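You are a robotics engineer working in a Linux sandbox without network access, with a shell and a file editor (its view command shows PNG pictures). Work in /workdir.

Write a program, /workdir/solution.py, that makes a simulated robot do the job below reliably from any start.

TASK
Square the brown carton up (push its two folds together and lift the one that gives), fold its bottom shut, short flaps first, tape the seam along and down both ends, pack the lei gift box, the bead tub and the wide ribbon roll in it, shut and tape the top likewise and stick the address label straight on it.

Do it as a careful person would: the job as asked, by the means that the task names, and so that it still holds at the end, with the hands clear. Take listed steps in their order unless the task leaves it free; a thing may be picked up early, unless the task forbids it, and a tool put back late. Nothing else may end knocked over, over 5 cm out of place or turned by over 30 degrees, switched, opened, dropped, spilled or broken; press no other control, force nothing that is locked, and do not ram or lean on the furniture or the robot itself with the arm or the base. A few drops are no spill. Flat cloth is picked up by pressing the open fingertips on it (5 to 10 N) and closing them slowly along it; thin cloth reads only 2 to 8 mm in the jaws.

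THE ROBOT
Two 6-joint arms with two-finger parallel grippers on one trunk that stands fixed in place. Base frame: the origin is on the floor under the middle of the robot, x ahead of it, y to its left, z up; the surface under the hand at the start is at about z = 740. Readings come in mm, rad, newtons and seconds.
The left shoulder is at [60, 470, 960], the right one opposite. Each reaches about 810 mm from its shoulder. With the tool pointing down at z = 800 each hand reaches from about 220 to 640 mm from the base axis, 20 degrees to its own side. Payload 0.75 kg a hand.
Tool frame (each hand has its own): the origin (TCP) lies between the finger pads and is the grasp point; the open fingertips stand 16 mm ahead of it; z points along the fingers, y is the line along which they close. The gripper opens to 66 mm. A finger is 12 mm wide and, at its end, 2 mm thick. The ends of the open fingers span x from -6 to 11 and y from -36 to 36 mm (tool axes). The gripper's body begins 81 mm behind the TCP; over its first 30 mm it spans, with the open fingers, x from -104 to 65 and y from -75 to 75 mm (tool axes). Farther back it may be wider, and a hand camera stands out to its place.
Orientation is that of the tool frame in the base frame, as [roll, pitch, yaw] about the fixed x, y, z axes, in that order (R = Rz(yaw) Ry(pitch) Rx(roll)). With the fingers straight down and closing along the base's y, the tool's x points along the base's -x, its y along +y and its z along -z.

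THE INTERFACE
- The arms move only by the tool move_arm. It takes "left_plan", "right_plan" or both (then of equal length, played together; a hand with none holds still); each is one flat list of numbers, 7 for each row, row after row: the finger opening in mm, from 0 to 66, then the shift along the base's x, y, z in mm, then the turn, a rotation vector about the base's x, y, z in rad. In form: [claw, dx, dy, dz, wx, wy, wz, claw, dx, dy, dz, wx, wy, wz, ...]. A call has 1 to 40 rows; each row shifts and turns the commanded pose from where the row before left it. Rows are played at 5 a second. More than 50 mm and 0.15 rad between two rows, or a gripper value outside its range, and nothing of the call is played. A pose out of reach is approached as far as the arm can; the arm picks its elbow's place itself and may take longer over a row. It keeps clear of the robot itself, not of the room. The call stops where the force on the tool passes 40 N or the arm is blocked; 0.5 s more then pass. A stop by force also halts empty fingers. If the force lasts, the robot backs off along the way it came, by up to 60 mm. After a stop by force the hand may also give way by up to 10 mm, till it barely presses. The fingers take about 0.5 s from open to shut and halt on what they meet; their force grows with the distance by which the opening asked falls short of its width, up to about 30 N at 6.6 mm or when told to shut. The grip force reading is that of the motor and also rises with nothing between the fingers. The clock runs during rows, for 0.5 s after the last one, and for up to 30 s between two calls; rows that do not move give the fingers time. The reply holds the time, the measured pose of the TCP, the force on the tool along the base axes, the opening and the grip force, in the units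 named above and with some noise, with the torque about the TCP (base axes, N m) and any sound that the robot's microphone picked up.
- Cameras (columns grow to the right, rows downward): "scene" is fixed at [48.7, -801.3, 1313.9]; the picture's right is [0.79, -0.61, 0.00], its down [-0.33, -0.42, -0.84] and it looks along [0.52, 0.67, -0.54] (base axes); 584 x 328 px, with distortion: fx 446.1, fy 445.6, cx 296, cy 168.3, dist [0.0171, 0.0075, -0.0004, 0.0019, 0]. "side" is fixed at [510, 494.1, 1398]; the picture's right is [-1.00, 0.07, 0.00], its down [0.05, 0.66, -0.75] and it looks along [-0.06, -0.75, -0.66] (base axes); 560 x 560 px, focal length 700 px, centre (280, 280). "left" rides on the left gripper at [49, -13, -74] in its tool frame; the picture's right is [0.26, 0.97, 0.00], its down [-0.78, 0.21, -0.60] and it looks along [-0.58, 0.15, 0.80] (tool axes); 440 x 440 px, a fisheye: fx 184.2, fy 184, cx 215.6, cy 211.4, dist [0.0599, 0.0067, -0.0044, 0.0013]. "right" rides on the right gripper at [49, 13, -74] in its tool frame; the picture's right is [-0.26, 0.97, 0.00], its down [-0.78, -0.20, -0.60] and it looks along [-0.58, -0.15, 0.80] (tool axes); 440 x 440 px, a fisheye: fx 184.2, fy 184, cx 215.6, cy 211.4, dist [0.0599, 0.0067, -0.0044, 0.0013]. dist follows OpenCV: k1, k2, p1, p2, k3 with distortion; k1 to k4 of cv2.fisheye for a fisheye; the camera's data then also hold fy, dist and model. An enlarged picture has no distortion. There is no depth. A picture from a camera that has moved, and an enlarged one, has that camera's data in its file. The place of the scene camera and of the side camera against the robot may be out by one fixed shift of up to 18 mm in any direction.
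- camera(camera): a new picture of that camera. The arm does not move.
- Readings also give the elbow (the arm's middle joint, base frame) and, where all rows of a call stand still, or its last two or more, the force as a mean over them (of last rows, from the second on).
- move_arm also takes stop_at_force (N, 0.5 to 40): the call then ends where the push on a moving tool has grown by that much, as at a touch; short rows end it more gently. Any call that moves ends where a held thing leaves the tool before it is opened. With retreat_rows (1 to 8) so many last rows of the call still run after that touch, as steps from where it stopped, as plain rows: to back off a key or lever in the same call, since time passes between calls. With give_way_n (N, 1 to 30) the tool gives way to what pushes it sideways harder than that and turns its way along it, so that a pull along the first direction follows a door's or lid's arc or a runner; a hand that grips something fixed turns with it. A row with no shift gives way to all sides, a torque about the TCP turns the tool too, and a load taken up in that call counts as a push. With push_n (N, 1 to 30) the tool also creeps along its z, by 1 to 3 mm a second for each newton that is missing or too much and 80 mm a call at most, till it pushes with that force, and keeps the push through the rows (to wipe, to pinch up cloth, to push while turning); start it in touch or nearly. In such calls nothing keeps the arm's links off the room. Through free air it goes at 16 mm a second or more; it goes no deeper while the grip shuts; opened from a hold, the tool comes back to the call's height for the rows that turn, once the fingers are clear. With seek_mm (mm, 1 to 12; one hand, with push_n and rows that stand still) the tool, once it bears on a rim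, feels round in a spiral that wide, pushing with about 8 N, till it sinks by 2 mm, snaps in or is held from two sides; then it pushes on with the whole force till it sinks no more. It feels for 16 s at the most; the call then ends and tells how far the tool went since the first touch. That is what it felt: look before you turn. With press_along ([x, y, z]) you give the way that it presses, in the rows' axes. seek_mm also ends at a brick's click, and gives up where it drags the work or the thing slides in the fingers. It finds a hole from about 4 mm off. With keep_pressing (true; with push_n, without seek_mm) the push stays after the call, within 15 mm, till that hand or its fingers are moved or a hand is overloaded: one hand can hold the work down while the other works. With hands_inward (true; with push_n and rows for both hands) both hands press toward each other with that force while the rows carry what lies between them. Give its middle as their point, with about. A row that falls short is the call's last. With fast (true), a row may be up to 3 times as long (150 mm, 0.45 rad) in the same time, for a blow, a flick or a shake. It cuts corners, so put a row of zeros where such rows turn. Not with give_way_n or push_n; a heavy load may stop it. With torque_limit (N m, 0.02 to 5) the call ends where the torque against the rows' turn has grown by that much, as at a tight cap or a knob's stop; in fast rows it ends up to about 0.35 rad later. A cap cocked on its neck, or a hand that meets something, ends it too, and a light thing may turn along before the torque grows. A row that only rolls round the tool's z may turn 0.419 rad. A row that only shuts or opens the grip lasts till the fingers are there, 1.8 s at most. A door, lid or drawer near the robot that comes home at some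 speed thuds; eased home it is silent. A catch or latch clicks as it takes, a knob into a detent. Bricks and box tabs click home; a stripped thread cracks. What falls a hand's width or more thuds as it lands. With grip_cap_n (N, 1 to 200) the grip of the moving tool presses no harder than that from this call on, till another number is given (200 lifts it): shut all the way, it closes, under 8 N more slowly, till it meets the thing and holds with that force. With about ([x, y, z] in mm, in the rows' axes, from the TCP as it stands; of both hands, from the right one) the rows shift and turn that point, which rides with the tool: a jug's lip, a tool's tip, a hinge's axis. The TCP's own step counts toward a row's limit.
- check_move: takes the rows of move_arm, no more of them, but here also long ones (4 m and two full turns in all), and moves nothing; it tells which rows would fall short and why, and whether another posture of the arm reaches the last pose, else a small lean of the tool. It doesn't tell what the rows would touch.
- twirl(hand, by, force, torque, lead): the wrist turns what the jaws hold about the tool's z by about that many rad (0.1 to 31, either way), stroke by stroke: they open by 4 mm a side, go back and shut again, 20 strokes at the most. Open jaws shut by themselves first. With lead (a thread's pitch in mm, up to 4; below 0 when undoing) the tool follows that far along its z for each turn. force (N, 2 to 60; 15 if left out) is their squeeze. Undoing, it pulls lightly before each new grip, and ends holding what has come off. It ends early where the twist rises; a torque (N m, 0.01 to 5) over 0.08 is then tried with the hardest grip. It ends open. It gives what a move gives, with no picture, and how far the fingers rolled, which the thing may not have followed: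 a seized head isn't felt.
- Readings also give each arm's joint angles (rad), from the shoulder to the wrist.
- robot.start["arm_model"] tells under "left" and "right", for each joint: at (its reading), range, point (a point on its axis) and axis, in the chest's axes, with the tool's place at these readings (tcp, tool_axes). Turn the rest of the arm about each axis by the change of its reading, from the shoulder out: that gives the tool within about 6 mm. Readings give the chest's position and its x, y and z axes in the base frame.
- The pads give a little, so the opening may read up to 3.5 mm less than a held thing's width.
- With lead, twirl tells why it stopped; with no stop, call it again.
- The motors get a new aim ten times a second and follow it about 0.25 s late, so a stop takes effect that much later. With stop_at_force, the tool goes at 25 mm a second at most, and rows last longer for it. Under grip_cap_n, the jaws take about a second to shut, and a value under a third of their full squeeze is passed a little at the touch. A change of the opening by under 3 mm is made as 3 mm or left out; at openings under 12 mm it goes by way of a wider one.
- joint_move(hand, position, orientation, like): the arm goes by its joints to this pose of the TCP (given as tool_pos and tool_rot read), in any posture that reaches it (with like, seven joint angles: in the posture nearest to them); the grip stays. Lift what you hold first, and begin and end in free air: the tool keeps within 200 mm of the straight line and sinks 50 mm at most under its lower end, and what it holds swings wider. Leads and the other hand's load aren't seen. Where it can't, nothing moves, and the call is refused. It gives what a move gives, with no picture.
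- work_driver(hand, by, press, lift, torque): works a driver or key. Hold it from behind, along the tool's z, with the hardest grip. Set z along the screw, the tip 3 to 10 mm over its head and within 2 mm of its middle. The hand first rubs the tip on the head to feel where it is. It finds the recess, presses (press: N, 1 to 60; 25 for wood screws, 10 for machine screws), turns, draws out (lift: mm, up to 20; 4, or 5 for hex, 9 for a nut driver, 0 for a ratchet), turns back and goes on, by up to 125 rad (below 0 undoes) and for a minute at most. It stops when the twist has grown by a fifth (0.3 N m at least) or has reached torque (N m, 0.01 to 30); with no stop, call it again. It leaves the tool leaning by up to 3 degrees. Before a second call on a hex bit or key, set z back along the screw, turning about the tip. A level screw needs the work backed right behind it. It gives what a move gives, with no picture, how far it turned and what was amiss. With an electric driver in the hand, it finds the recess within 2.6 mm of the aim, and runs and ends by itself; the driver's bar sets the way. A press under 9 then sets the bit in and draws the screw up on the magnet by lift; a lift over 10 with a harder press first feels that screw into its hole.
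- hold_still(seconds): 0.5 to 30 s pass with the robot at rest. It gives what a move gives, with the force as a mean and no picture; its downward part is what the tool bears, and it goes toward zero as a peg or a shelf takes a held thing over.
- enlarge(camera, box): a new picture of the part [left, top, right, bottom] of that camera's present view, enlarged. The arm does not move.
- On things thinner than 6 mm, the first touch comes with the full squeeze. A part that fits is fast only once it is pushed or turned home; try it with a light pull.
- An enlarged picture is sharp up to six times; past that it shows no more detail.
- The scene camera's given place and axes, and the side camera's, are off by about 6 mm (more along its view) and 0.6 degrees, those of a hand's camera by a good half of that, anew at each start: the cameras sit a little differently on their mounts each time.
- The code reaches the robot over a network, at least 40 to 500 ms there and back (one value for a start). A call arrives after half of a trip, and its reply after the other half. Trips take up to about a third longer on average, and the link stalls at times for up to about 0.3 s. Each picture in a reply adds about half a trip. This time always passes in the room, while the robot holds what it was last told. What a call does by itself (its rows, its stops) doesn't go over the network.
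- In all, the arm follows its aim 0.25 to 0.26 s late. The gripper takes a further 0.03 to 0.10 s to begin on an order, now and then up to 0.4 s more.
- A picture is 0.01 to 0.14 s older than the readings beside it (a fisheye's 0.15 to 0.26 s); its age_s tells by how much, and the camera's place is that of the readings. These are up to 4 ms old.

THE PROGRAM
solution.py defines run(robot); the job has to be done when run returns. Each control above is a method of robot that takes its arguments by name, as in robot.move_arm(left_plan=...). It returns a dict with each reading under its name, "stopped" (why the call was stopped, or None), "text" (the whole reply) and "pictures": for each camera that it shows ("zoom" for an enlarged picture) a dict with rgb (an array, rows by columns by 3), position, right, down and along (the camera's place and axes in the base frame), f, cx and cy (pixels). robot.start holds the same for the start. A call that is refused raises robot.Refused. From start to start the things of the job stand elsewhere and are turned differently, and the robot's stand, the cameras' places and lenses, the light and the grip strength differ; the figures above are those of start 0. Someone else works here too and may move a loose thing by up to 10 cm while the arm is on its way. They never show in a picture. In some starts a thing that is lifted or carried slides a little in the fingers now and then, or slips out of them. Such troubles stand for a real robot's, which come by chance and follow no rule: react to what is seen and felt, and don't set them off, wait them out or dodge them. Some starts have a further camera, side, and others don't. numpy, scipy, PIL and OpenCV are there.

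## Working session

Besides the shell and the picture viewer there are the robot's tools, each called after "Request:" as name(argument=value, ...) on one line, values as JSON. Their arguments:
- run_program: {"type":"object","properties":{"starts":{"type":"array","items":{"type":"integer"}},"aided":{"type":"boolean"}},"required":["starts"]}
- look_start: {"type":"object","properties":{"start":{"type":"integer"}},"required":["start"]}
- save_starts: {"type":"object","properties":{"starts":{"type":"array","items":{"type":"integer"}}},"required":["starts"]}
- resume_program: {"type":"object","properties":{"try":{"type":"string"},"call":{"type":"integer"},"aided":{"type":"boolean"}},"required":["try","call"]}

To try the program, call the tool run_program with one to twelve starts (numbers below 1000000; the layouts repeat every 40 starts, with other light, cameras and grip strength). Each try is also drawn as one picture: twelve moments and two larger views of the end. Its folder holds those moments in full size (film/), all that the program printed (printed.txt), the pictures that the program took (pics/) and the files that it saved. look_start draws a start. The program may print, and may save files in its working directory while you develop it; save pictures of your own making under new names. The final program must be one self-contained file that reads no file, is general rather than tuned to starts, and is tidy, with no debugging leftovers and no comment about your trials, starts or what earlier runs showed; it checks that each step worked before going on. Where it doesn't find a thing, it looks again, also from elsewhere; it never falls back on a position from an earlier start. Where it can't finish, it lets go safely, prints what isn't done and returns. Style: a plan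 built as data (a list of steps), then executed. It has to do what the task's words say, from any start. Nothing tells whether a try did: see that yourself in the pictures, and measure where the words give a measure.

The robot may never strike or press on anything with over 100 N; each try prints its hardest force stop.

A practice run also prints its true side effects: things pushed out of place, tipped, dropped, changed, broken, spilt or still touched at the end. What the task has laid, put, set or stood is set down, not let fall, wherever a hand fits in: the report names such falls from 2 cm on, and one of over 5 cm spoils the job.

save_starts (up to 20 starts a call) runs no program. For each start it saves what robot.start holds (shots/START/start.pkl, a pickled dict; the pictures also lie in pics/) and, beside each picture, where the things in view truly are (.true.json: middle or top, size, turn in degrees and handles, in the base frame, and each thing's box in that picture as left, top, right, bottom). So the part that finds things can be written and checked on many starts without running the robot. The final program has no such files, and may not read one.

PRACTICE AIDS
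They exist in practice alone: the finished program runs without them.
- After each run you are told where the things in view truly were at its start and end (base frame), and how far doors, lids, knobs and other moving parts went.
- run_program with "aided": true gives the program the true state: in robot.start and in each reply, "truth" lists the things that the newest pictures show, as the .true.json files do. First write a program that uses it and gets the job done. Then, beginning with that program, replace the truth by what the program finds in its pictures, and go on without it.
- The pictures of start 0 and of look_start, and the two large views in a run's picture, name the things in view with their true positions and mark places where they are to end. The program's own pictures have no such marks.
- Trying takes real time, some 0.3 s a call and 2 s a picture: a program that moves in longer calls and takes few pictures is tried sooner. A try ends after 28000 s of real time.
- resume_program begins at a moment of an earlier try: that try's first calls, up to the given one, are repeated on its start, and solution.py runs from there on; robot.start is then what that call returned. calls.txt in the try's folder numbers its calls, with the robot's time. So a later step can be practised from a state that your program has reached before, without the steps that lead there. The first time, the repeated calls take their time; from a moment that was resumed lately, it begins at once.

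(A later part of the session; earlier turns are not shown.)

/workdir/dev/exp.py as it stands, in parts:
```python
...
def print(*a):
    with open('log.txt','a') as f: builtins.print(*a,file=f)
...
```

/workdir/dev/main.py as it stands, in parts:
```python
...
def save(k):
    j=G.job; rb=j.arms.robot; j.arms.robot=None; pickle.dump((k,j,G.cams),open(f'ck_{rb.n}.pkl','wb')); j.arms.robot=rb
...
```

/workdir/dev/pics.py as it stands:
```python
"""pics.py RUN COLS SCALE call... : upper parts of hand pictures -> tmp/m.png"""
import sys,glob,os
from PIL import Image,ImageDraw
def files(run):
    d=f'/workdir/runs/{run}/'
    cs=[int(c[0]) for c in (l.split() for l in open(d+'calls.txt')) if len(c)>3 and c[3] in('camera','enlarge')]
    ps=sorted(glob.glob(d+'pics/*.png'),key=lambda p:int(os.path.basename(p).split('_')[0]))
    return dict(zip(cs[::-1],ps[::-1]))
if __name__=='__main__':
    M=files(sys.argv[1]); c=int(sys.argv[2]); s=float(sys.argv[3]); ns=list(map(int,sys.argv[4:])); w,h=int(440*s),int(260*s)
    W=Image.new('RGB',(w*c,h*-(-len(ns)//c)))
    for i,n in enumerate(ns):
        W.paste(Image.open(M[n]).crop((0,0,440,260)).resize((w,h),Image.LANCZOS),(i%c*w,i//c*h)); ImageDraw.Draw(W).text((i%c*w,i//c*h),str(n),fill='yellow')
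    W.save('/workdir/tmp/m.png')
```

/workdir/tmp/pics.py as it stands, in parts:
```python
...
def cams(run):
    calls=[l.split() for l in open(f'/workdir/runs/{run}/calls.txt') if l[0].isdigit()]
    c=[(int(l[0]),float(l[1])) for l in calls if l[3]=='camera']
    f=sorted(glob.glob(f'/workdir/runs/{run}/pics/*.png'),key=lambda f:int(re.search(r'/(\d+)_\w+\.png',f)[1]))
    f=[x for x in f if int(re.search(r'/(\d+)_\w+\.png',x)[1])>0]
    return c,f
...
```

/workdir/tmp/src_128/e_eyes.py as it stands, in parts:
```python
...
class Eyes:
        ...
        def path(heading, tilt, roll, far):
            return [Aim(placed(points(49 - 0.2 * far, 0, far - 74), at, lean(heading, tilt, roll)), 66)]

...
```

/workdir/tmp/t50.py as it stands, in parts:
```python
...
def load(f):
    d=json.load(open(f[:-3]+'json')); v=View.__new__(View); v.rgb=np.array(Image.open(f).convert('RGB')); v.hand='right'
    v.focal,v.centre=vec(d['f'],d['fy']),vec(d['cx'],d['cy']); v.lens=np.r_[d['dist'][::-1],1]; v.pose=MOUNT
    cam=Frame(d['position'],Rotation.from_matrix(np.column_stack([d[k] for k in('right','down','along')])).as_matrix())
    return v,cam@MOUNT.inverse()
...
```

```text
truly, parts that move: brown carton left bottom flap turns from 90 (shut) to 0 (open) degrees: 0 at the start, -1.3 to 155.2 on the way, 89.8 at the end; brown carton front bottom flap turns from 90 (shut) to 0 (open) degrees: 0 at the start, -6 to 90.4 on the way, 90 at the end; brown carton left wall turns from 90 (shut) to 0 (open) degrees: 2 at the start, 2 to 127.2 on the way, 88.2 at the end; brown carton back bottom flap turns from 90 (shut) to 0 (open) degrees: 0 at the start, -11.4 to 90.5 on the way, 90 at the end; brown carton back wall turns from 90 (shut) to 0 (open) degrees: 178 at the start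, 52.8 to 178 on the way, 91.8 at the end; brown carton left top flap turns from 90 (shut) to 0 (open) degrees: 0 at the start, 0 to 154.9 on the way, 92.2 at the end; brown carton right bottom flap turns from 90 (shut) to 0 (open) degrees: -0 at the start, -0 to 155.3 on the way, 89.7 at the end; brown carton front top flap turns from 90 (shut) to 0 (open) degrees: 0 at the start, -87.7 to 90.4 on the way, 90.4 at the end
At 328 s, trying to square the carton up: a move ended early: stopped in row 11 (right hand): the force on the tool passed its limit at 40 N (the readings are from after the stop); the commanded pose is now the measured one
At 378 s, trying to square the carton up: a move ended early: stopped in row 14 (right hand): the force on the tool passed its limit at 40 N (the readings are from after the stop); the commanded pose is now the measured one
Done after 2008 s.

start 109: the program ran to its end; ended at 1918 s after 862 calls; force stops 0; side effects: none; picture: runs/128_start109/film.png
truly, at the start (base frame, mm): brown carton middle [428.0, -55.0, 742.0], turned -65.0 degrees; lei gift box middle [362.0, 183.0, 763.0], turned 180.0 degrees; brown carton inside top [387.0, -74.0, 818.0], turned -65.0 degrees; bead tub middle [407.0, 256.0, 767.0], turned 178.0 degrees; wide ribbon roll middle [325.0, 259.0, 764.0], turned 168.0 degrees; address label middle [520.0, 204.0, 815.0], turned -83.0 degrees; brown carton left bottom flap middle [336.0, -59.0, 748.0], turned to 0.0 degrees (shut 90.0, open 0.0); brown carton front bottom flap middle [347.0, -92.0, 742.0], turned to 0.0 degrees (shut 90.0, open 0.0); brown carton left wall middle [413.0, -23.0, 748.0], turned to 2.0 degrees (shut 90.0, open 0.0); brown carton back bottom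 flap middle [410.0, -228.0, 751.0], turned to 0.0 degrees (shut 90.0, open 0.0); brown carton left top flap middle [490.0, 13.0, 748.0], turned to 0.0 degrees (shut 90.0, open 0.0); brown carton back wall middle [491.0, -191.0, 751.0], turned to 178.0 degrees (shut 90.0, open 0.0); brown carton front top flap middle [508.0, -17.0, 742.0], turned to 0.0 degrees (shut 90.0, open 0.0); order tray middle [364.0, 223.0, 746.0], turned 178.0 degrees; brown carton back top flap middle [571.0, -153.0, 751.0], turned to 0.0 degrees (shut 90.0, open 0.0); label feeder middle [546.0, 207.0, 777.0], turned -83.0 degrees
truly, at the end (base frame, mm): brown carton middle [419.0, -126.0, 792.0], turned -52.0 degrees; lei gift box middle [360.0, -174.0, 762.0], turned -140.0 degrees; brown carton inside top [359.0, -173.0, 748.0], turned -52.0 degrees; bead tub middle [340.0, -196.0, 804.0], turned -42.0 degrees; wide ribbon roll middle [383.0, -156.0, 801.0], turned 56.0 degrees; address label middle [388.0, -155.0, 845.0], turned -143.0 degrees; red tape gun middle [459.0, -389.0, 769.0], turned -3.0 degrees; order tray middle [364.0, 223.0, 746.0], turned 178.0 degrees; brown carton right top flap middle [405.0, -234.0, 838.0], turned to 91.4 degrees (shut 90.0, open 0.0); brown carton right wall middle [430.0, -263.0, 792.0], turned to 87.8 degrees (shut 90.0, open 0.0); brown carton back top flap middle [332.0, -202.0, 843.0], turned to 90.2 degrees (shut 90.0, open 0.0); label feeder middle [546.0, 207.0, 777.0], turned -83.0 degrees; brown carton back wall middle [302.0, -225.0, 792.0], turned to 92.2 degrees (shut 90.0, open 0.0); brown carton front top flap middle [389.0, -149.0, 843.0], turned to 90.3 degrees (shut 90.0, open 0.0); brown carton back bottom flap middle [332.0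, -202.0, 742.0], turned to 90.0 degrees (shut 90.0, open 0.0); brown carton left top flap middle [316.0, -117.0, 838.0], turned to 91.0 degrees (shut 90.0, open 0.0)
truly, parts that move: brown carton left bottom flap turns from 90 (shut) to 0 (open) degrees: 0 at the start, 0 to 155 on the way, 89.7 at the end; brown carton front bottom flap turns from 90 (shut) to 0 (open) degrees: 0 at the start, -4 to 90.4 on the way, 90 at the end; brown carton left wall turns from 90 (shut) to 0 (open) degrees: 2 at the start, 2 to 128 on the way, 87.8 at the end; brown carton back bottom flap turns from 90 (shut) to 0 (open) degrees: 0 at the start, -8.8 to 90.4 on the way, 90 at the end; brown carton left top flap turns from 90 (shut) to 0 (open) degrees: 0 at the start, 0 to 154.9 on the way, 91 at the end; brown carton back wall turns from 90 (shut) to 0 (open) degrees: 178 at the start, 52 to 178 on the way, 92.2 at the end; brown carton front top flap turns from 90 (shut) to 0 (open) degrees: 0 at the start, -87.6 to 90.4 on the way, 90.3 at the end; brown carton back top flap turns from 90 (shut) to 0 (open) degrees: 0 at the start, -21.8 to 90.4 on the way, 90.2 at the end
At 1164 s, trying to pack the lei gift box: the gift box was not where it had been
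Done after 1918 s.

start 110: the program ran to its end; ended at 2273 s after 882 calls; force stops 0; side effects: none; picture: runs/128_start110/film.png
truly, at the start (base frame, mm): lei gift box middle [435.0, 68.0, 763.0], turned -166.0 degrees; brown carton inside top [423.0, -182.0, 818.0], turned -106.0 degrees; bead tub middle [460.0, 150.0, 767.0], turned -168.0 degrees; wide ribbon roll middle [380.0, 133.0, 764.0], turned -178.0 degrees; address label middle [611.0, 129.0, 815.0], turned -67.0 degrees; order tray middle [426.0, 107.0, 746.0], turned -168.0 degrees; brown carton left bottom flap middle [394.0, -137.0, 748.0], turned to 0.0 degrees (shut 90.0, open 0.0); brown carton front bottom flap middle [381.0, -170.0, 742.0], turned to 0.0 degrees (shut 90.0, open 0.0); brown carton left wall middle [476.0, -160.0, 748.0], turned to 2.0 degrees (shut 90.0, open 0.0); brown carton back bottom flap middle [340.0, -314.0, 751.0], turned to 0.0 degrees (shut 90.0, open 0.0); brown carton right bottom flap middle [334.0, -349.0, 744.0], turned to -0.0 degrees (shut 90.0, open 0.0); brown carton back wall middle [425.0, -338.0, 751.0], turned to 178.0 degrees (shut 90.0, open 0.0); brown carton left top flap middle [558.0, -183.0, 748.0], turned to 0.0 degrees (shut 90.0, open 0.0); label feeder middle [635.0, 139.0, 777.0], turned -67.0 degrees; brown carton right wall middle [415.0, -372.0, 744.0], turned to 2.0 degrees (shut 90.0, open 0.0); brown carton front top flap middle [552.0, -218.0, 742.0], turned to 0.0 degrees (shut 90.0, open 0.0)
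truly, at the end (base frame, mm): lei gift box middle [401.0, -159.0, 763.0], turned -137.0 degrees; brown carton inside top [398.0, -157.0, 748.0], turned -47.0 degrees; bead tub middle [378.0, -180.0, 804.0], turned 176.0 degrees; wide ribbon roll middle [421.0, -140.0, 802.0], turned 167.0 degrees; address label middle [421.0, -129.0, 845.0], turned -135.0 degrees; red tape gun middle [508.0, -556.0, 769.0], turned -10.0 degrees; brown carton right top flap middle [448.0, -213.0, 836.0], turned to 94.9 degrees (shut 90.0, open 0.0); brown carton back top flap middle [371.0, -186.0, 843.0], turned to 90.5 degrees (shut 90.0, open 0.0); brown carton right wall middle [474.0, -241.0, 792.0], turned to 88.7 degrees (shut 90.0, open 0.0); brown carton back wall middle [343.0, -212.0, 792.0], turned to 91.3 degrees (shut 90.0, open 0.0); order tray middle [426.0, 107.0, 746.0], turned -168.0 degrees; brown carton front top flap middle [426.0, -131.0, 843.0], turned to 90.4 degrees (shut 90.0, open 0.0); brown carton back bottom flap middle [371.0, -186.0, 742.0], turned to 90.0 degrees (shut 90.0, open 0.0); label feeder middle [635.0, 139.0, 777.0], turned -68.0 degrees; brown carton left top flap middle [349.0, -104.0, 837.0], turned to 92.6 degrees (shut 90.0, open 0.0); brown carton front bottom flap middle [426.0, -131.0, 742.0], turned to 90.0 degrees (shut 90.0, open 0.0)
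truly, parts that move: brown carton left bottom flap turns from 90 (shut) to 0 (open) degrees: 0 at the start, 0 to 157 on the way, 90.9 at the end; brown carton front bottom flap turns from 90 (shut) to 0 (open) degrees: 0 at the start, -3.7 to 90.5 on the way, 90 at the end; brown carton left wall turns from 90 (shut) to 0 (open) degrees: 2 at the start, 2 to 129.9 on the way, 88.7 at the end; brown carton back bottom flap turns from 90 (shut) to 0 (open) degrees: 0 at the start, -8.8 to 90.5 on the way, 90 at the end; brown carton right bottom flap turns from 90 (shut) to 0 (open) degrees: -0 at the start, -0 to 156.3 on the way, 90.2 at the end; brown carton back wall turns from 90 (shut) to 0 (open) degrees: 178 at the start, 50.1 to 178 on the way, 91.3 at the end; brown carton left top flap turns from 90 (shut) to 0 (open) degrees: 0 at the start, 0 to 154.5 on the way, 92.6 at the end; brown carton right wall turns from 90 (shut) to 0 (open) degrees: 2 at the start, 2 to 129.9 on the way, 88.7 at the end
Done after 2272 s.

start 111: the program ran to its end; ended at 1855 s after 819 calls; force stops 0; side effects: none; picture: runs/128_start111/film.png
truly, at the start (base frame, mm): brown carton middle [496.0, -133.0, 742.0], turned -107.0 degrees; lei gift box middle [313.0, 196.0, 763.0], turned 79.0 degrees; brown carton inside top [454.0, -120.0, 818.0], turned -107.0 degrees; bead tub middle [376.0, 138.0, 767.0], turned 77.0 degrees; wide ribbon roll middle [395.0, 218.0, 764.0], turned 67.0 degrees; address label middle [555.0, 121.0, 815.0], turned -71.0 degrees; brown carton front bottom flap middle [412.0, -107.0, 742.0], turned to 0.0 degrees (shut 90.0, open 0.0); brown carton back bottom flap middle [367.0, -250.0, 751.0], turned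 to 0.0 degrees (shut 90.0, open 0.0); brown carton left bottom flap middle [426.0, -74.0, 748.0], turned to 0.0 degrees (shut 90.0, open 0.0); order tray middle [352.0, 187.0, 746.0], turned 77.0 degrees; brown carton back wall middle [452.0, -276.0, 751.0], turned to 178.0 degrees (shut 90.0, open 0.0); brown carton left wall middle [507.0, -100.0, 748.0], turned to 2.0 degrees (shut 90.0, open 0.0); brown carton front top flap middle [581.0, -160.0, 742.0], turned to 0.0 degrees (shut 90.0, open 0.0); brown carton left top flap middle [588.0, -125.0, 748.0], turned to 0.0 degrees (shut 90.0, open 0.0); brown carton back top flap middle [536.0, -303.0, 751.0], turned to 0.0 degrees (shut 90.0, open 0.0); label feeder middle [580.0, 129.0, 777.0], turned -71.0 degrees
truly, at the end (base frame, mm): brown carton middle [412.0, -119.0, 792.0], turned -54.0 degrees; lei gift box middle [354.0, -168.0, 762.0], turned -143.0 degrees; brown carton inside top [350.0, -164.0, 748.0], turned -54.0 degrees; bead tub middle [330.0, -186.0, 804.0], turned 85.0 degrees; wide ribbon roll middle [379.0, -145.0, 801.0], turned -17.0 degrees; address label middle [378.0, -141.0, 845.0], turned -144.0 degrees; red tape gun middle [434.0, -509.0, 769.0], turned 0.0 degrees; order tray middle [352.0, 187.0, 746.0], turned 77.0 degrees; brown carton right top flap middle [394.0, -226.0, 839.0], turned to 90.6 degrees (shut 90.0, open 0.0); brown carton right wall middle [418.0, -256.0, 792.0], turned to 88.2 degrees (shut 90.0, open 0.0); brown carton back top flap middle [322.0, -191.0, 843.0], turned to 90.3 degrees (shut 90.0, open 0.0); brown carton back wall middle [291.0, -213.0, 792.0], turned to 91.8 degrees (shut 90.0, open 0.0); label feeder middle [580.0, 129.0, 777.0], turned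 -71.0 degrees; brown carton front top flap middle [381.0, -141.0, 843.0], turned to 90.3 degrees (shut 90.0, open 0.0); brown carton back bottom flap middle [322.0, -191.0, 742.0], turned to 90.0 degrees (shut 90.0, open 0.0); brown carton left top flap middle [308.0, -106.0, 839.0], turned to 90.0 degrees (shut 90.0, open 0.0)
truly, parts that move: brown carton front bottom flap turns from 90 (shut) to 0 (open) degrees: 0 at the start, -3.8 to 90.4 on the way, 90 at the end; brown carton back bottom flap turns from 90 (shut) to 0 (open) degrees: 0 at the start, -10 to 90.4 on the way, 90 at the end; brown carton left bottom flap turns from 90 (shut) to 0 (open) degrees: 0 at the start, 0 to 151.8 on the way, 89.7 at the end; brown carton back wall turns from 90 (shut) to 0 (open) degrees: 178 at the start, 50.4 to 178 on the way, 91.8 at the end; brown carton left wall turns from 90 (shut) to 0 (open) degrees: 2 at the start, 2 to 129.6 on the way, 88.2 at the end; brown carton front top flap turns from 90 (shut) to 0 (open) degrees: 0 at the start, -88.5 to 90.4 on the way, 90.3 at the end; brown carton left top flap turns from 90 (shut) to 0 (open) degrees: 0 at the start, 0 to 152.3 on the way, 90 at the end; brown carton back top flap turns from 90 (shut) to 0 (open) degrees: 0 at the start, -18.7 to 90.3 on the way, 90.3 at the end
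Done after 1855 s.

start 112: the program ran to its end; ended at 1841 s after 870 calls; force stops 0; side effects: none; picture: runs/128_start112/film.png
truly, at the start (base frame, mm): brown carton middle [403.0, -147.0, 742.0], turned -89.0 degrees; lei gift box middle [415.0, 148.0, 763.0], turned -104.0 degrees; brown carton inside top [358.0, -148.0, 818.0], turned -89.0 degrees; bead tub middle [355.0, 209.0, 767.0], turned -106.0 degrees; wide ribbon roll middle [332.0, 131.0, 764.0], turned -116.0 degrees; address label middle [555.0, 154.0, 815.0], turned -100.0 degrees; brown carton left wall middle [402.0, -111.0, 748.0], turned to 2.0 degrees (shut 90.0, open 0.0); order tray middle [377.0, 159.0, 746.0], turned -106.0 degrees; brown carton left bottom flap middle [317.0, -113.0, 748.0], turned to 0.0 degrees (shut 90.0, open 0.0); brown carton front bottom flap middle [314.0, -149.0, 742.0], turned to 0.0 degrees (shut 90.0, open 0.0); brown carton back wall middle [406.0, -296.0, 751.0], turned to 178.0 degrees (shut 90.0, open 0.0); brown carton left top flap middle [487.0, -109.0, 748.0], turned to 0.0 degrees (shut 90.0, open 0.0); brown carton front top flap middle [492.0, -144.0, 742.0], turned to 0.0 degrees (shut 90.0, open 0.0); brown carton back bottom flap middle [318.0, -298.0, 751.0], turned to 0.0 degrees (shut 90.0, open 0.0); brown carton back top flap middle [495.0, -294.0, 751.0], turned to 0.0 degrees (shut 90.0, open 0.0); label feeder middle [580.0, 149.0, 777.0], turned -100.0 degrees
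truly, at the end (base frame, mm): brown carton middle [413.0, -127.0, 792.0], turned -53.0 degrees; lei gift box middle [359.0, -173.0, 762.0], turned -141.0 degrees; brown carton inside top [352.0, -174.0, 748.0], turned -53.0 degrees; bead tub middle [330.0, -194.0, 804.0], turned 66.0 degrees; wide ribbon roll middle [378.0, -158.0, 801.0], turned -139.0 degrees; address label middle [378.0, -150.0, 845.0], turned -142.0 degrees; red tape gun middle [430.0, -479.0, 769.0], turned 6.0 degrees; brown carton right top flap middle [397.0, -235.0, 836.0], turned to 94.0 degrees (shut 90.0, open 0.0); brown carton right wall middle [421.0, -264.0, 792.0], turned to 88.4 degrees (shut 90.0, open 0.0); order tray middle [377.0, 159.0, 746.0], turned -106.0 degrees; brown carton back top flap middle [324.0, -200.0, 843.0], turned to 90.3 degrees (shut 90.0, open 0.0); brown carton back wall middle [293.0, -223.0, 792.0], turned to 91.6 degrees (shut 90.0, open 0.0); brown carton front top flap middle [383.0, -150.0, 843.0], turned to 90.5 degrees (shut 90.0, open 0.0); label feeder middle [580.0, 149.0, 777.0], turned -100.0 degrees; brown carton back bottom flap middle [324.0, -200.0, 742.0], turned to 90.0 degrees (shut 90.0, open 0.0); brown carton left top flap middle [310.0, -116.0, 837.0], turned to 93.3 degrees (shut 90.0, open 0.0)
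truly, parts that move: brown carton left wall turns from 90 (shut) to 0 (open) degrees: 2 at the start, 2 to 128.5 on the way, 88.4 at the end; brown carton left bottom flap turns from 90 (shut) to 0 (open) degrees: 0 at the start, -0.4 to 153.5 on the way, 89.7 at the end; brown carton front bottom flap turns from 90 (shut) to 0 (open) degrees: 0 at the start, -6.6 to 90.4 on the way, 90 at the end; brown carton back wall turns from 90 (shut) to 0 (open) degrees: 178 at the start, 51.5 to 178 on the way, 91.6 at the end; brown carton left top flap turns from 90 (shut) to 0 (open) degrees: 0 at the start, 0 to 156 on the way, 93.3 at the end; brown carton front top flap turns from 90 (shut) to 0 (open) degrees: 0 at the start, -88.7 to 90.6 on the way, 90.5 at the end; brown carton back bottom flap turns from 90 (shut) to 0 (open) degrees: 0 at the start, -11.9 to 90.5 on the way, 90 at the end; brown carton back top flap turns from 90 (shut) to 0 (open) degrees: 0 at the start, -20.9 to 90.5 on the way, 90.3 at the end
Done after 1841 s.
```

```bash
cd /workdir; cmp solution.py tmp/sol_128.py && echo same; ls runs/128_start130 runs/128_start130/film; python3 -c "
from PIL import Image
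import glob
print(Image.open('runs/128_start130/film.png').size)
for f in sorted(glob.glob('runs/128_start130/film/*.png')): print(f, Image.open(f).size)
"; ls runs/128_start130/pics | tail -8; cat tmp/pics.py; grep -n "def sees_tape" -A32 src/e_eyes.py
```

```text
same
runs/128_start130:
calls.txt
film
film.png
pics
printed.txt
solution.py

runs/128_start130/film:
00_0s.png
01_66s.png
02_118s.png
03_209s.png
04_329s.png
05_553s.png
06_773s.png
07_1130s.png
08_1321s.png
09_1632s.png
10_1908s.png
11_2238s.png
(1280, 1000)
runs/128_start130/film/00_0s.png (640, 400)
runs/128_start130/film/01_66s.png (640, 400)
runs/128_start130/film/02_118s.png (640, 400)
runs/128_start130/film/03_209s.png (640, 400)
runs/128_start130/film/04_329s.png (640, 400)
runs/128_start130/film/05_553s.png (640, 400)
runs/128_start130/film/06_773s.png (640, 400)
runs/128_start130/film/07_1130s.png (640, 400)
runs/128_start130/film/08_1321s.png (640, 400)
runs/128_start130/film/09_1632s.png (640, 400)
runs/128_start130/film/10_1908s.png (640, 400)
runs/128_start130/film/11_2238s.png (640, 400)
901_right.json
901_right.png
917_right.json
917_right.png
921_right.json
921_right.png
931_right.json
931_right.png
"""pics.py RUN t0 t1 [cols scale]: montage of the pictures taken between two robot times"""
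import sys,glob,re,subprocess
from PIL import Image,ImageDraw
def cams(run):
    calls=[l.split() for l in open(f'/workdir/runs/{run}/calls.txt') if l[0].isdigit()]
    c=[(int(l[0]),float(l[1])) for l in calls if l[3]=='camera']
    f=sorted(glob.glob(f'/workdir/runs/{run}/pics/*.png'),key=lambda f:int(re.search(r'/(\d+)_\w+\.png',f)[1]))
    f=[x for x in f if int(re.search(r'/(\d+)_\w+\.png',x)[1])>0]
    return c,f
if __name__=='__main__':
    run,t0,t1=sys.argv[1],float(sys.argv[2]),float(sys.argv[3]); cols=int(sys.argv[4]) if len(sys.argv)>4 else 4; s=float(sys.argv[5]) if len(sys.argv)>5 else 0.75
    c,f=cams(run); print(len(c),len(f))
    sel=[(x,y) for x,y in zip(c,f) if t0<=x[1]<=t1]; w=int(440*s)
    M=Image.new('RGB',(cols*w,-(-len(sel)//cols)*w))
    for i,((n,t),p) in enumerate(sel):
        im=Image.open(p).convert('RGB').resize((w,w)); ImageDraw.Draw(im).text((2,2),f'c{n} {t:.0f}s {p.split("/")[-1][:-4]}',fill='yellow'); M.paste(im,(i%cols*w,i//cols*w))
    M.save('/workdir/tmp/m.png')
378:    def sees_tape(self):
379-        """Whether the seam, and both ends below it, are everywhere redder than the card on either side, or gleam."""
380-        def standing_out(view, places, image=None):
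381-            image = self.tint(view)[0].real if image is None else image
382-            seen = view.sample(cv2.blur(np.float32(image), (3, 3)), places)
383-            return seen[..., :4].mean(-1) - np.median(seen[..., 4:], -1)
384-
385-        box = self.room.carton.pose
386-        left, = self.look_at(box(-50, 0, 0), 320, ["left"])
387-        right, = self.look_at(box(200, 0, 0), 220, ["right"], 0, box.yaw + 150)
388-        if self.place_carton([left, right]) and self.room.carton.upper != SHUT:
389-            return False
390-        box, down, across = self.room.carton.pose, vec(12, 26, 40)[:, None], vec(-15, -9, 9, 15, -46, -38, 38, 46)
391-        seam = box(np.linspace(-102, 102, 14)[:, None], across, TOP)
392-        gleam = standing_out(left, seam, np.log(left.rgb.sum(-1) + 1) / 5)
393-        taped = np.r_[np.max([standing_out(left, seam), standing_out(right, seam), gleam], 0),
394-                      standing_out(left, box(-END, across, TOP - down)),
395-                      standing_out(right, box(END, across, TOP - down))]
396-        note("tape", 1000 * taped)
397-        return taped.min() > 0.015
398-
399-    def sees_label(self, goal):
400-        """Whether the label lies about straight at a place."""
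401-        label = lambda x, y, yaw: [posed(goal @ Frame((x, y, 0), rot_z(yaw)), [solid((*LABEL, 1))])]
402-        values, quality = self.fit(self.look_at(goal.p, 240, ["right"]), "white", label, (1, 1, 0.5))
403-        note("label", values, quality)
404-        return quality > 0.5 and abs(values[2]) < 10
405-
406-    def feeder_light(self, view):
407-        """How bright the place is where the label lies on its feeder."""
408-        places = self.poses["label"](*grid(range(0, 50, 8), range(-24, 25, 8)), 0)
409-        return np.median(view.sample(self.tint(view)[1], places[None]))
410-
```

View /workdir/runs/128_start106/film.png

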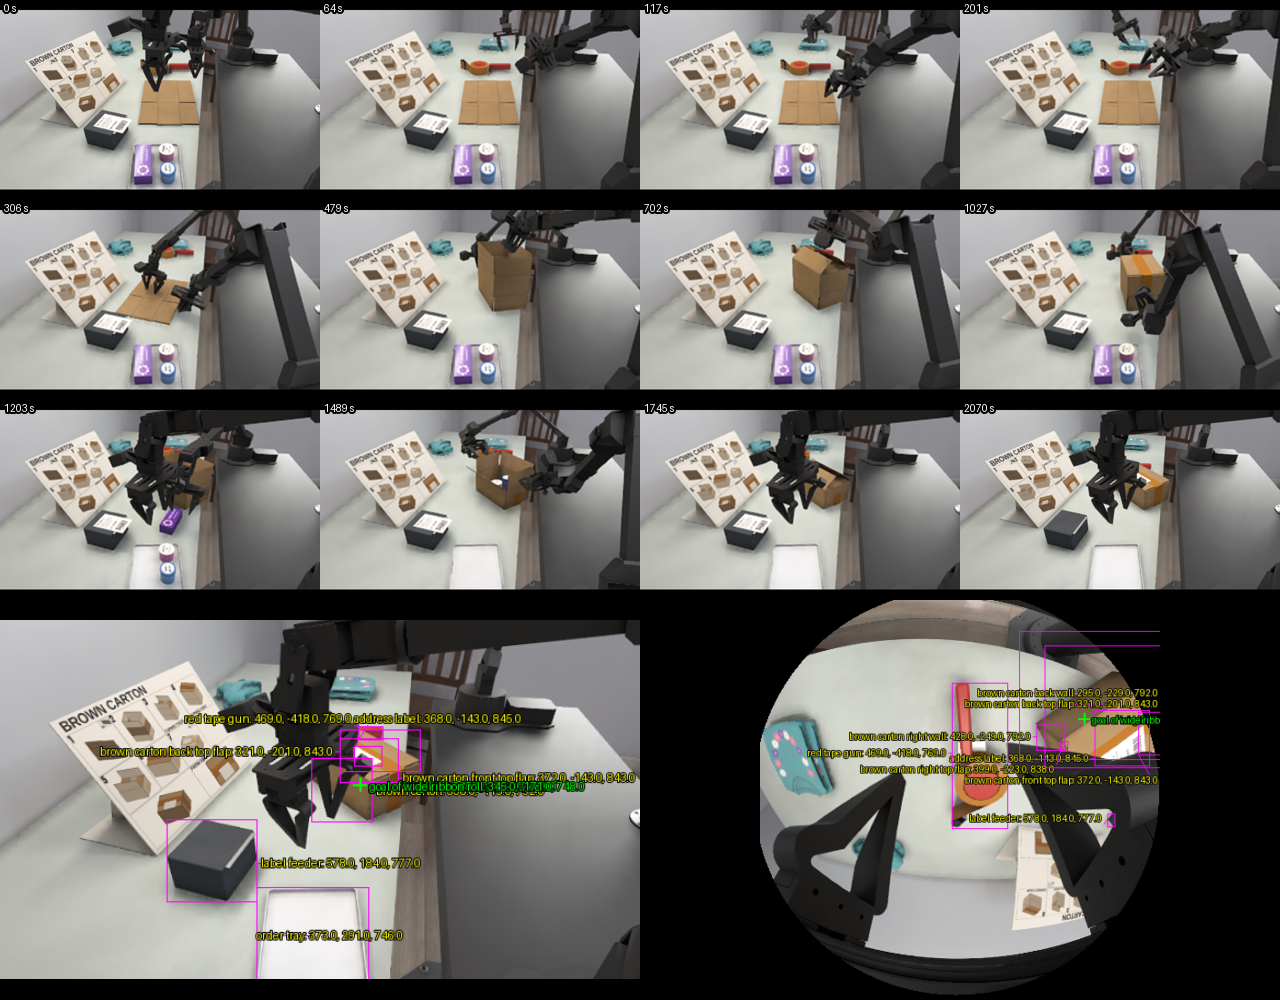

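```bash
cd /workdir && head -c 1500 tmp/t53.py; echo ------; head -c 1500 tmp/t54.py; echo ------; tail -32 runs/128_start111/calls.txt | cut -c1-110; cat runs/128_start111/pics/$(ls -v runs/128_start111/pics | grep json | tail -1); grep -n "def look_at" -A30 src/e_eyes.py
```

```text
import sys; sys.path.insert(0,'/workdir/dev')
from dry import *
os.chdir('/tmp'); j,r=layout('120_start7'); G.job=j; G.rb=Spy(Mock(r)); j.arms.robot=G.rb; G.spot=True
j.eyes.put('gun',Frame((420,-680,769)))
c0=replace(j.carton,pose=Frame((400,-200,792),rot_z(-45)),angle=90,upper=SHUT,lower=SHUT)
for spot in [(355,-190,-47),(380,-160,-44),(380,-170,-50),(410,-160,-47),(365,-210,-57),(345,-180,-48),(390,-200,-56)]:
    c=j.room.carton=standing(c0,*spot); j.gun_hanging,j.felt,j.lead=GUN_HELD,TRACK,np.zeros(3); j.hold_gun(GUN_HELD); out=[]
    for z in (-40,-23,-8):
        row=[]
        for sl in (-58,-64,-70,-76,-82):
            upright = np.array([[0, -1, 0], [0, 0, 1], [-1, 0, 0]]) @ rot_y(np.degrees(np.arctan2(GUN_HELD.R[2, 0], GUN_HELD.R[0, 0])))
            p=c.pose@placed(GUN_HELD(ROLLER),vec(WALL_RUN,7,TOP+z),rot_y(-sl)@upright)
            q,spare=posture('right',p); b=arm_balls('right',q,22,j.arms['right'].cargo,grown=False)
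            tab=(b[:,2]-b[:,3]-740); n=len(j.arms['right'].cargo)
            row.append('%d:%3d,%2d,%2d,%2d,%2d'%(-sl,spare,np.degrees(JOINT_RANGE[1,1]-q[1]),tab[:-n-11].min(),tab[-n-11:-11].min(),np.degrees(min(abs(q[4]),(JOINT_RANGE[3:,1]-abs(q[3:])).min()))))
        print(spot,z,' | '.join(row))
------
import sys; sys.path.insert(0,'/workdir/dev')
from dry import *
os.chdir('/tmp'); name=[l.strip() for l in open('/workdir/tmp/all40.txt').read().split() if l.strip().endswith('start10')][0]
j,r=layout(name); G.job=j; G.rb=Spy(Mock(r)); j.arms.robot=G.rb; G.spot=True
j.eyes.put('gun',Frame((420,-680,769)))
print(j.carton.pose.p,j.carton.pose.yaw,corner(j.carton).p)
def at(x,y,yaw,angle):
    c=j.carton; c=replace(c,pose=Frame(c.pose.p,rot_z(yaw-c.pose.yaw)@c.pose.R)); w=c.wall(0).p
    c=replace(c,pose=c.pose.shifted((x-w[0],y-w[1],0))); return c.opened(angle)
for x,y,yaw in [(435,-264,-113),(435,-264,-110),(435,-255,-113),(445,-264,-113),(430,-264,-117),(425,-270,-113)]:
    c=at(x,y,yaw,23); j.room.carton=c; print((x,y,yaw),c.pose.p.round(),c.pose.yaw)
    for p in (j.lift_plan,j.inside_plan):
        j.room.strain=0
        try: p(c); ok='ok'
        except Trouble: ok='NO'
        print('  ',p.__name__,ok,j.room.margins.round(1),j.room.chosen)
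------
788 1768.7 s camera
789 1777.9 s move_arm
790 1779.5 s move_arm
791 1780.4 s move_arm
792 1781.4 s move_arm
793 1782.4 s move_arm
794 1786.5 s move_arm
795 1790.9 s move_arm
796 1793.4 s move_arm
797 1799.2 s move_arm
798 1800.9 s move_arm
799 1803.2 s move_arm
800 1811.9 s move_arm
801 1814.4 s move_arm
802 1820.9 s move_arm
803 1825.5 s move_arm
804 1826.8 s hold_still
805 1827.0 s camera
806 1828.8 s move_arm
807 1835.4 s move_arm
808 1836.6 s hold_still
809 1836.8 s camera
810 1838.4 s move_arm
811 1839.3 s move_arm
812 1840.3 s move_arm
813 1841.8 s move_arm
814 1844.2 s move_arm
815 1848.1 s move_arm
816 1850.8 s move_arm
817 1852.1 s hold_still
818 1852.3 s camera
819 1855.0 s move_arm
{"position": [326.2, -512.1, 915.1], "right": [0.2356, 0.9719, 0.0024], "down": [0.7862, -0.192, 0.5873], "along": [0.5712, -0.1363, -0.8094], "f": 184.2, "cx": 215.6, "cy": 211.4, "fy": 184.0, "dist": [0.0599, 0.0067, -0.0044, 0.0013], "model": "fisheye", "age_s": 0.207}117:    def look_at(self, at, distance, hands=HANDS, attempt=0, facing=None):
118-        """Pictures of a place from above, by default facing away from the shoulder; each attempt tries another side."""
119-        def path(heading, tilt, roll, far):
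120-            return [Aim(placed(points(49 - 0.2 * far, 0, far - 74), at, lean(heading, tilt, roll)), 66)]
121-
122-        aims, sides = {}, range(-45, 46, 15) if facing is None else (-30, 0, 30)
123-        tilts = range(0 if facing is None else 20, 51, 10)
124-        swing, tilt, roll, far = grid(sides, tilts, range(-150, 181, 30), (0.9, 1, 1.15))
125-        cost = abs(swing - (0, 30, -30)[attempt % 3]) / 100 + abs(tilt - 30) / 60 + abs(roll) / 150 + abs(far - 1)
126-        for hand in hands:
127-            heading = bearing(at - SHOULDER[hand]) if facing is None else facing
128-            aims[hand] = self.room.choose(hand, path, np.array([heading + swing, tilt, roll, far * distance]), cost,
129-                                          list(aims.values()) if len(hands) > 1 else None, tips=20)[0]
130-        self.room.travel(**aims)
131-        return self.snap(*hands)
132-
133-    def look_round(self, seed):
134-        """Pictures from many postures, all high above the table's near half."""
135-        room, views, random = self.room, [], np.random.default_rng(seed)
136-        room.things["unseen"] = [solid((820, 2000, 80), (600, 0, 780)), solid((400, 2000, 280), (790, 0, 870))]
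137-        for flip in [1] * 7 + [-1] * 6 + [1] * 7:
138-            aims = {}
139-            with suppress(Trouble):
140-                for hand, side in zip(HANDS, (1, -1)):
141-                    options = random.uniform((280, 30, 870, -180, 0, -180), (520, 420, 1060, 180, 70, 180), (200, 6)).T
142-                    aims[hand] = room.choose(
143-                        hand, lambda x, y, z, *way: [Aim(Frame(points(x, side * y - 110, z), lean(*way)), 66)],
144-                        options, np.arange(200) / 1e4, list(aims.values()) or None, flips=[flip])[0]
145-                room.travel(**aims)
146-                views += self.snap(*HANDS)
147-        del room.things["unseen"]
```

```bash
cd /workdir && cat > tmp/t62.py <<'E'
import sys, json, numpy as np
sys.path.insert(0,'/workdir/tmp')
from pics import cams
from PIL import Image, ImageDraw
run=sys.argv[1]; starts=sys.argv[2:]
W=300; M=Image.new('RGB',(5*W,len(starts)*W))
for r,s in enumerate(starts):
    c,f=cams(f'{run}_start{s}'); meta=[json.load(open(p[:-4]+'.json')) for p in f]
    pairs=[]
    for i in range(1,len(f)):
        m=meta[i]; az=np.degrees(np.arctan2(m['along'][1],m['along'][0]))
        if f[i].endswith('right.png') and f[i-1].endswith('left.png') and c[i][1]-c[i-1][1]>2 and c[i][1]>600 and m['position'][1]<-330 and m['position'][2]<1060 and 30<az<175 and meta[i-1]['position'][2]>980 and not (f[i-2].endswith('right.png') and c[i-1][1]-c[i-2][1]<1):
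            pairs.append(i)
    T=c[-1][1]; ts=[c[i][1] for i in pairs]
    gaps=np.diff(ts); k=int(np.argmax(gaps)) if len(gaps) else 0
    print(s,[round(t) for t in ts],'end',T)
    lab=max(i for i in range(len(f)) if f[i].endswith('right.png') and meta[i]['position'][1]>-400 and meta[i]['position'][2]>960)
    for col,i in enumerate([pairs[k]-1,pairs[k],pairs[-1]-1,pairs[-1],lab]):
        im=Image.open(f[i]).convert('RGB').crop((90,60,350,320)).resize((W,W),Image.LANCZOS)
        ImageDraw.Draw(im).text((2,2),f'{s} {c[i][1]:.0f}s',fill='yellow'); M.paste(im,(col*W,r*W))
M.save(f'/workdir/tmp/v_{starts[0]}.png')
E
python3 tmp/t62.py 128 130 135 103 104; python3 tmp/t62.py 128 105 106 107 108;  python3 tmp/t62.py 128 109 110 111 112
```

```text
130 [1073, 1231, 2114] end 2234.2
135 [864, 1006, 1818, 1972] end 2099.7
103 [890, 1032, 1820, 1996, 2027] end 2103.9
104 [709, 845, 1756, 1787] end 1888.5
105 [758, 896, 1765, 1905, 2084] end 2202.6
106 [854, 987, 1825, 1958] end 2067.1
107 [731, 861, 1743, 1917] end 2020.6
108 [871, 1016, 1727, 1869, 1900] end 2004.6
109 [816, 950, 1673, 1807] end 1914.9
110 [870, 1039, 1943, 2113] end 2268.4
111 [740, 885, 1734] end 1852.3
112 [751, 880, 1598, 1734] end 1838.6
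```

```bash
cd /workdir && sed -i 's/^    T=c\[-1\]\[1\]; ts=/    pairs=[i for n,i in enumerate(pairs) if n==0 or c[i][1]-c[pairs[n-1]][1]>60]\n    T=c[-1][1]; ts=/' tmp/t62.py && python3 tmp/t62.py 128 130 135 103 104; python3 tmp/t62.py 128 105 106 107 108;  python3 tmp/t62.py 128 109 110 111 112
```

```text
130 [1073, 1231, 2114] end 2234.2
135 [864, 1006, 1818, 1972] end 2099.7
103 [890, 1032, 1820, 1996] end 2103.9
104 [709, 845, 1756] end 1888.5
105 [758, 896, 1765, 1905, 2084] end 2202.6
106 [854, 987, 1825, 1958] end 2067.1
107 [731, 861, 1743, 1917] end 2020.6
108 [871, 1016, 1727, 1869] end 2004.6
109 [816, 950, 1673, 1807] end 1914.9
110 [870, 1039, 1943, 2113] end 2268.4
111 [740, 885, 1734] end 1852.3
112 [751, 880, 1598, 1734] end 1838.6
```

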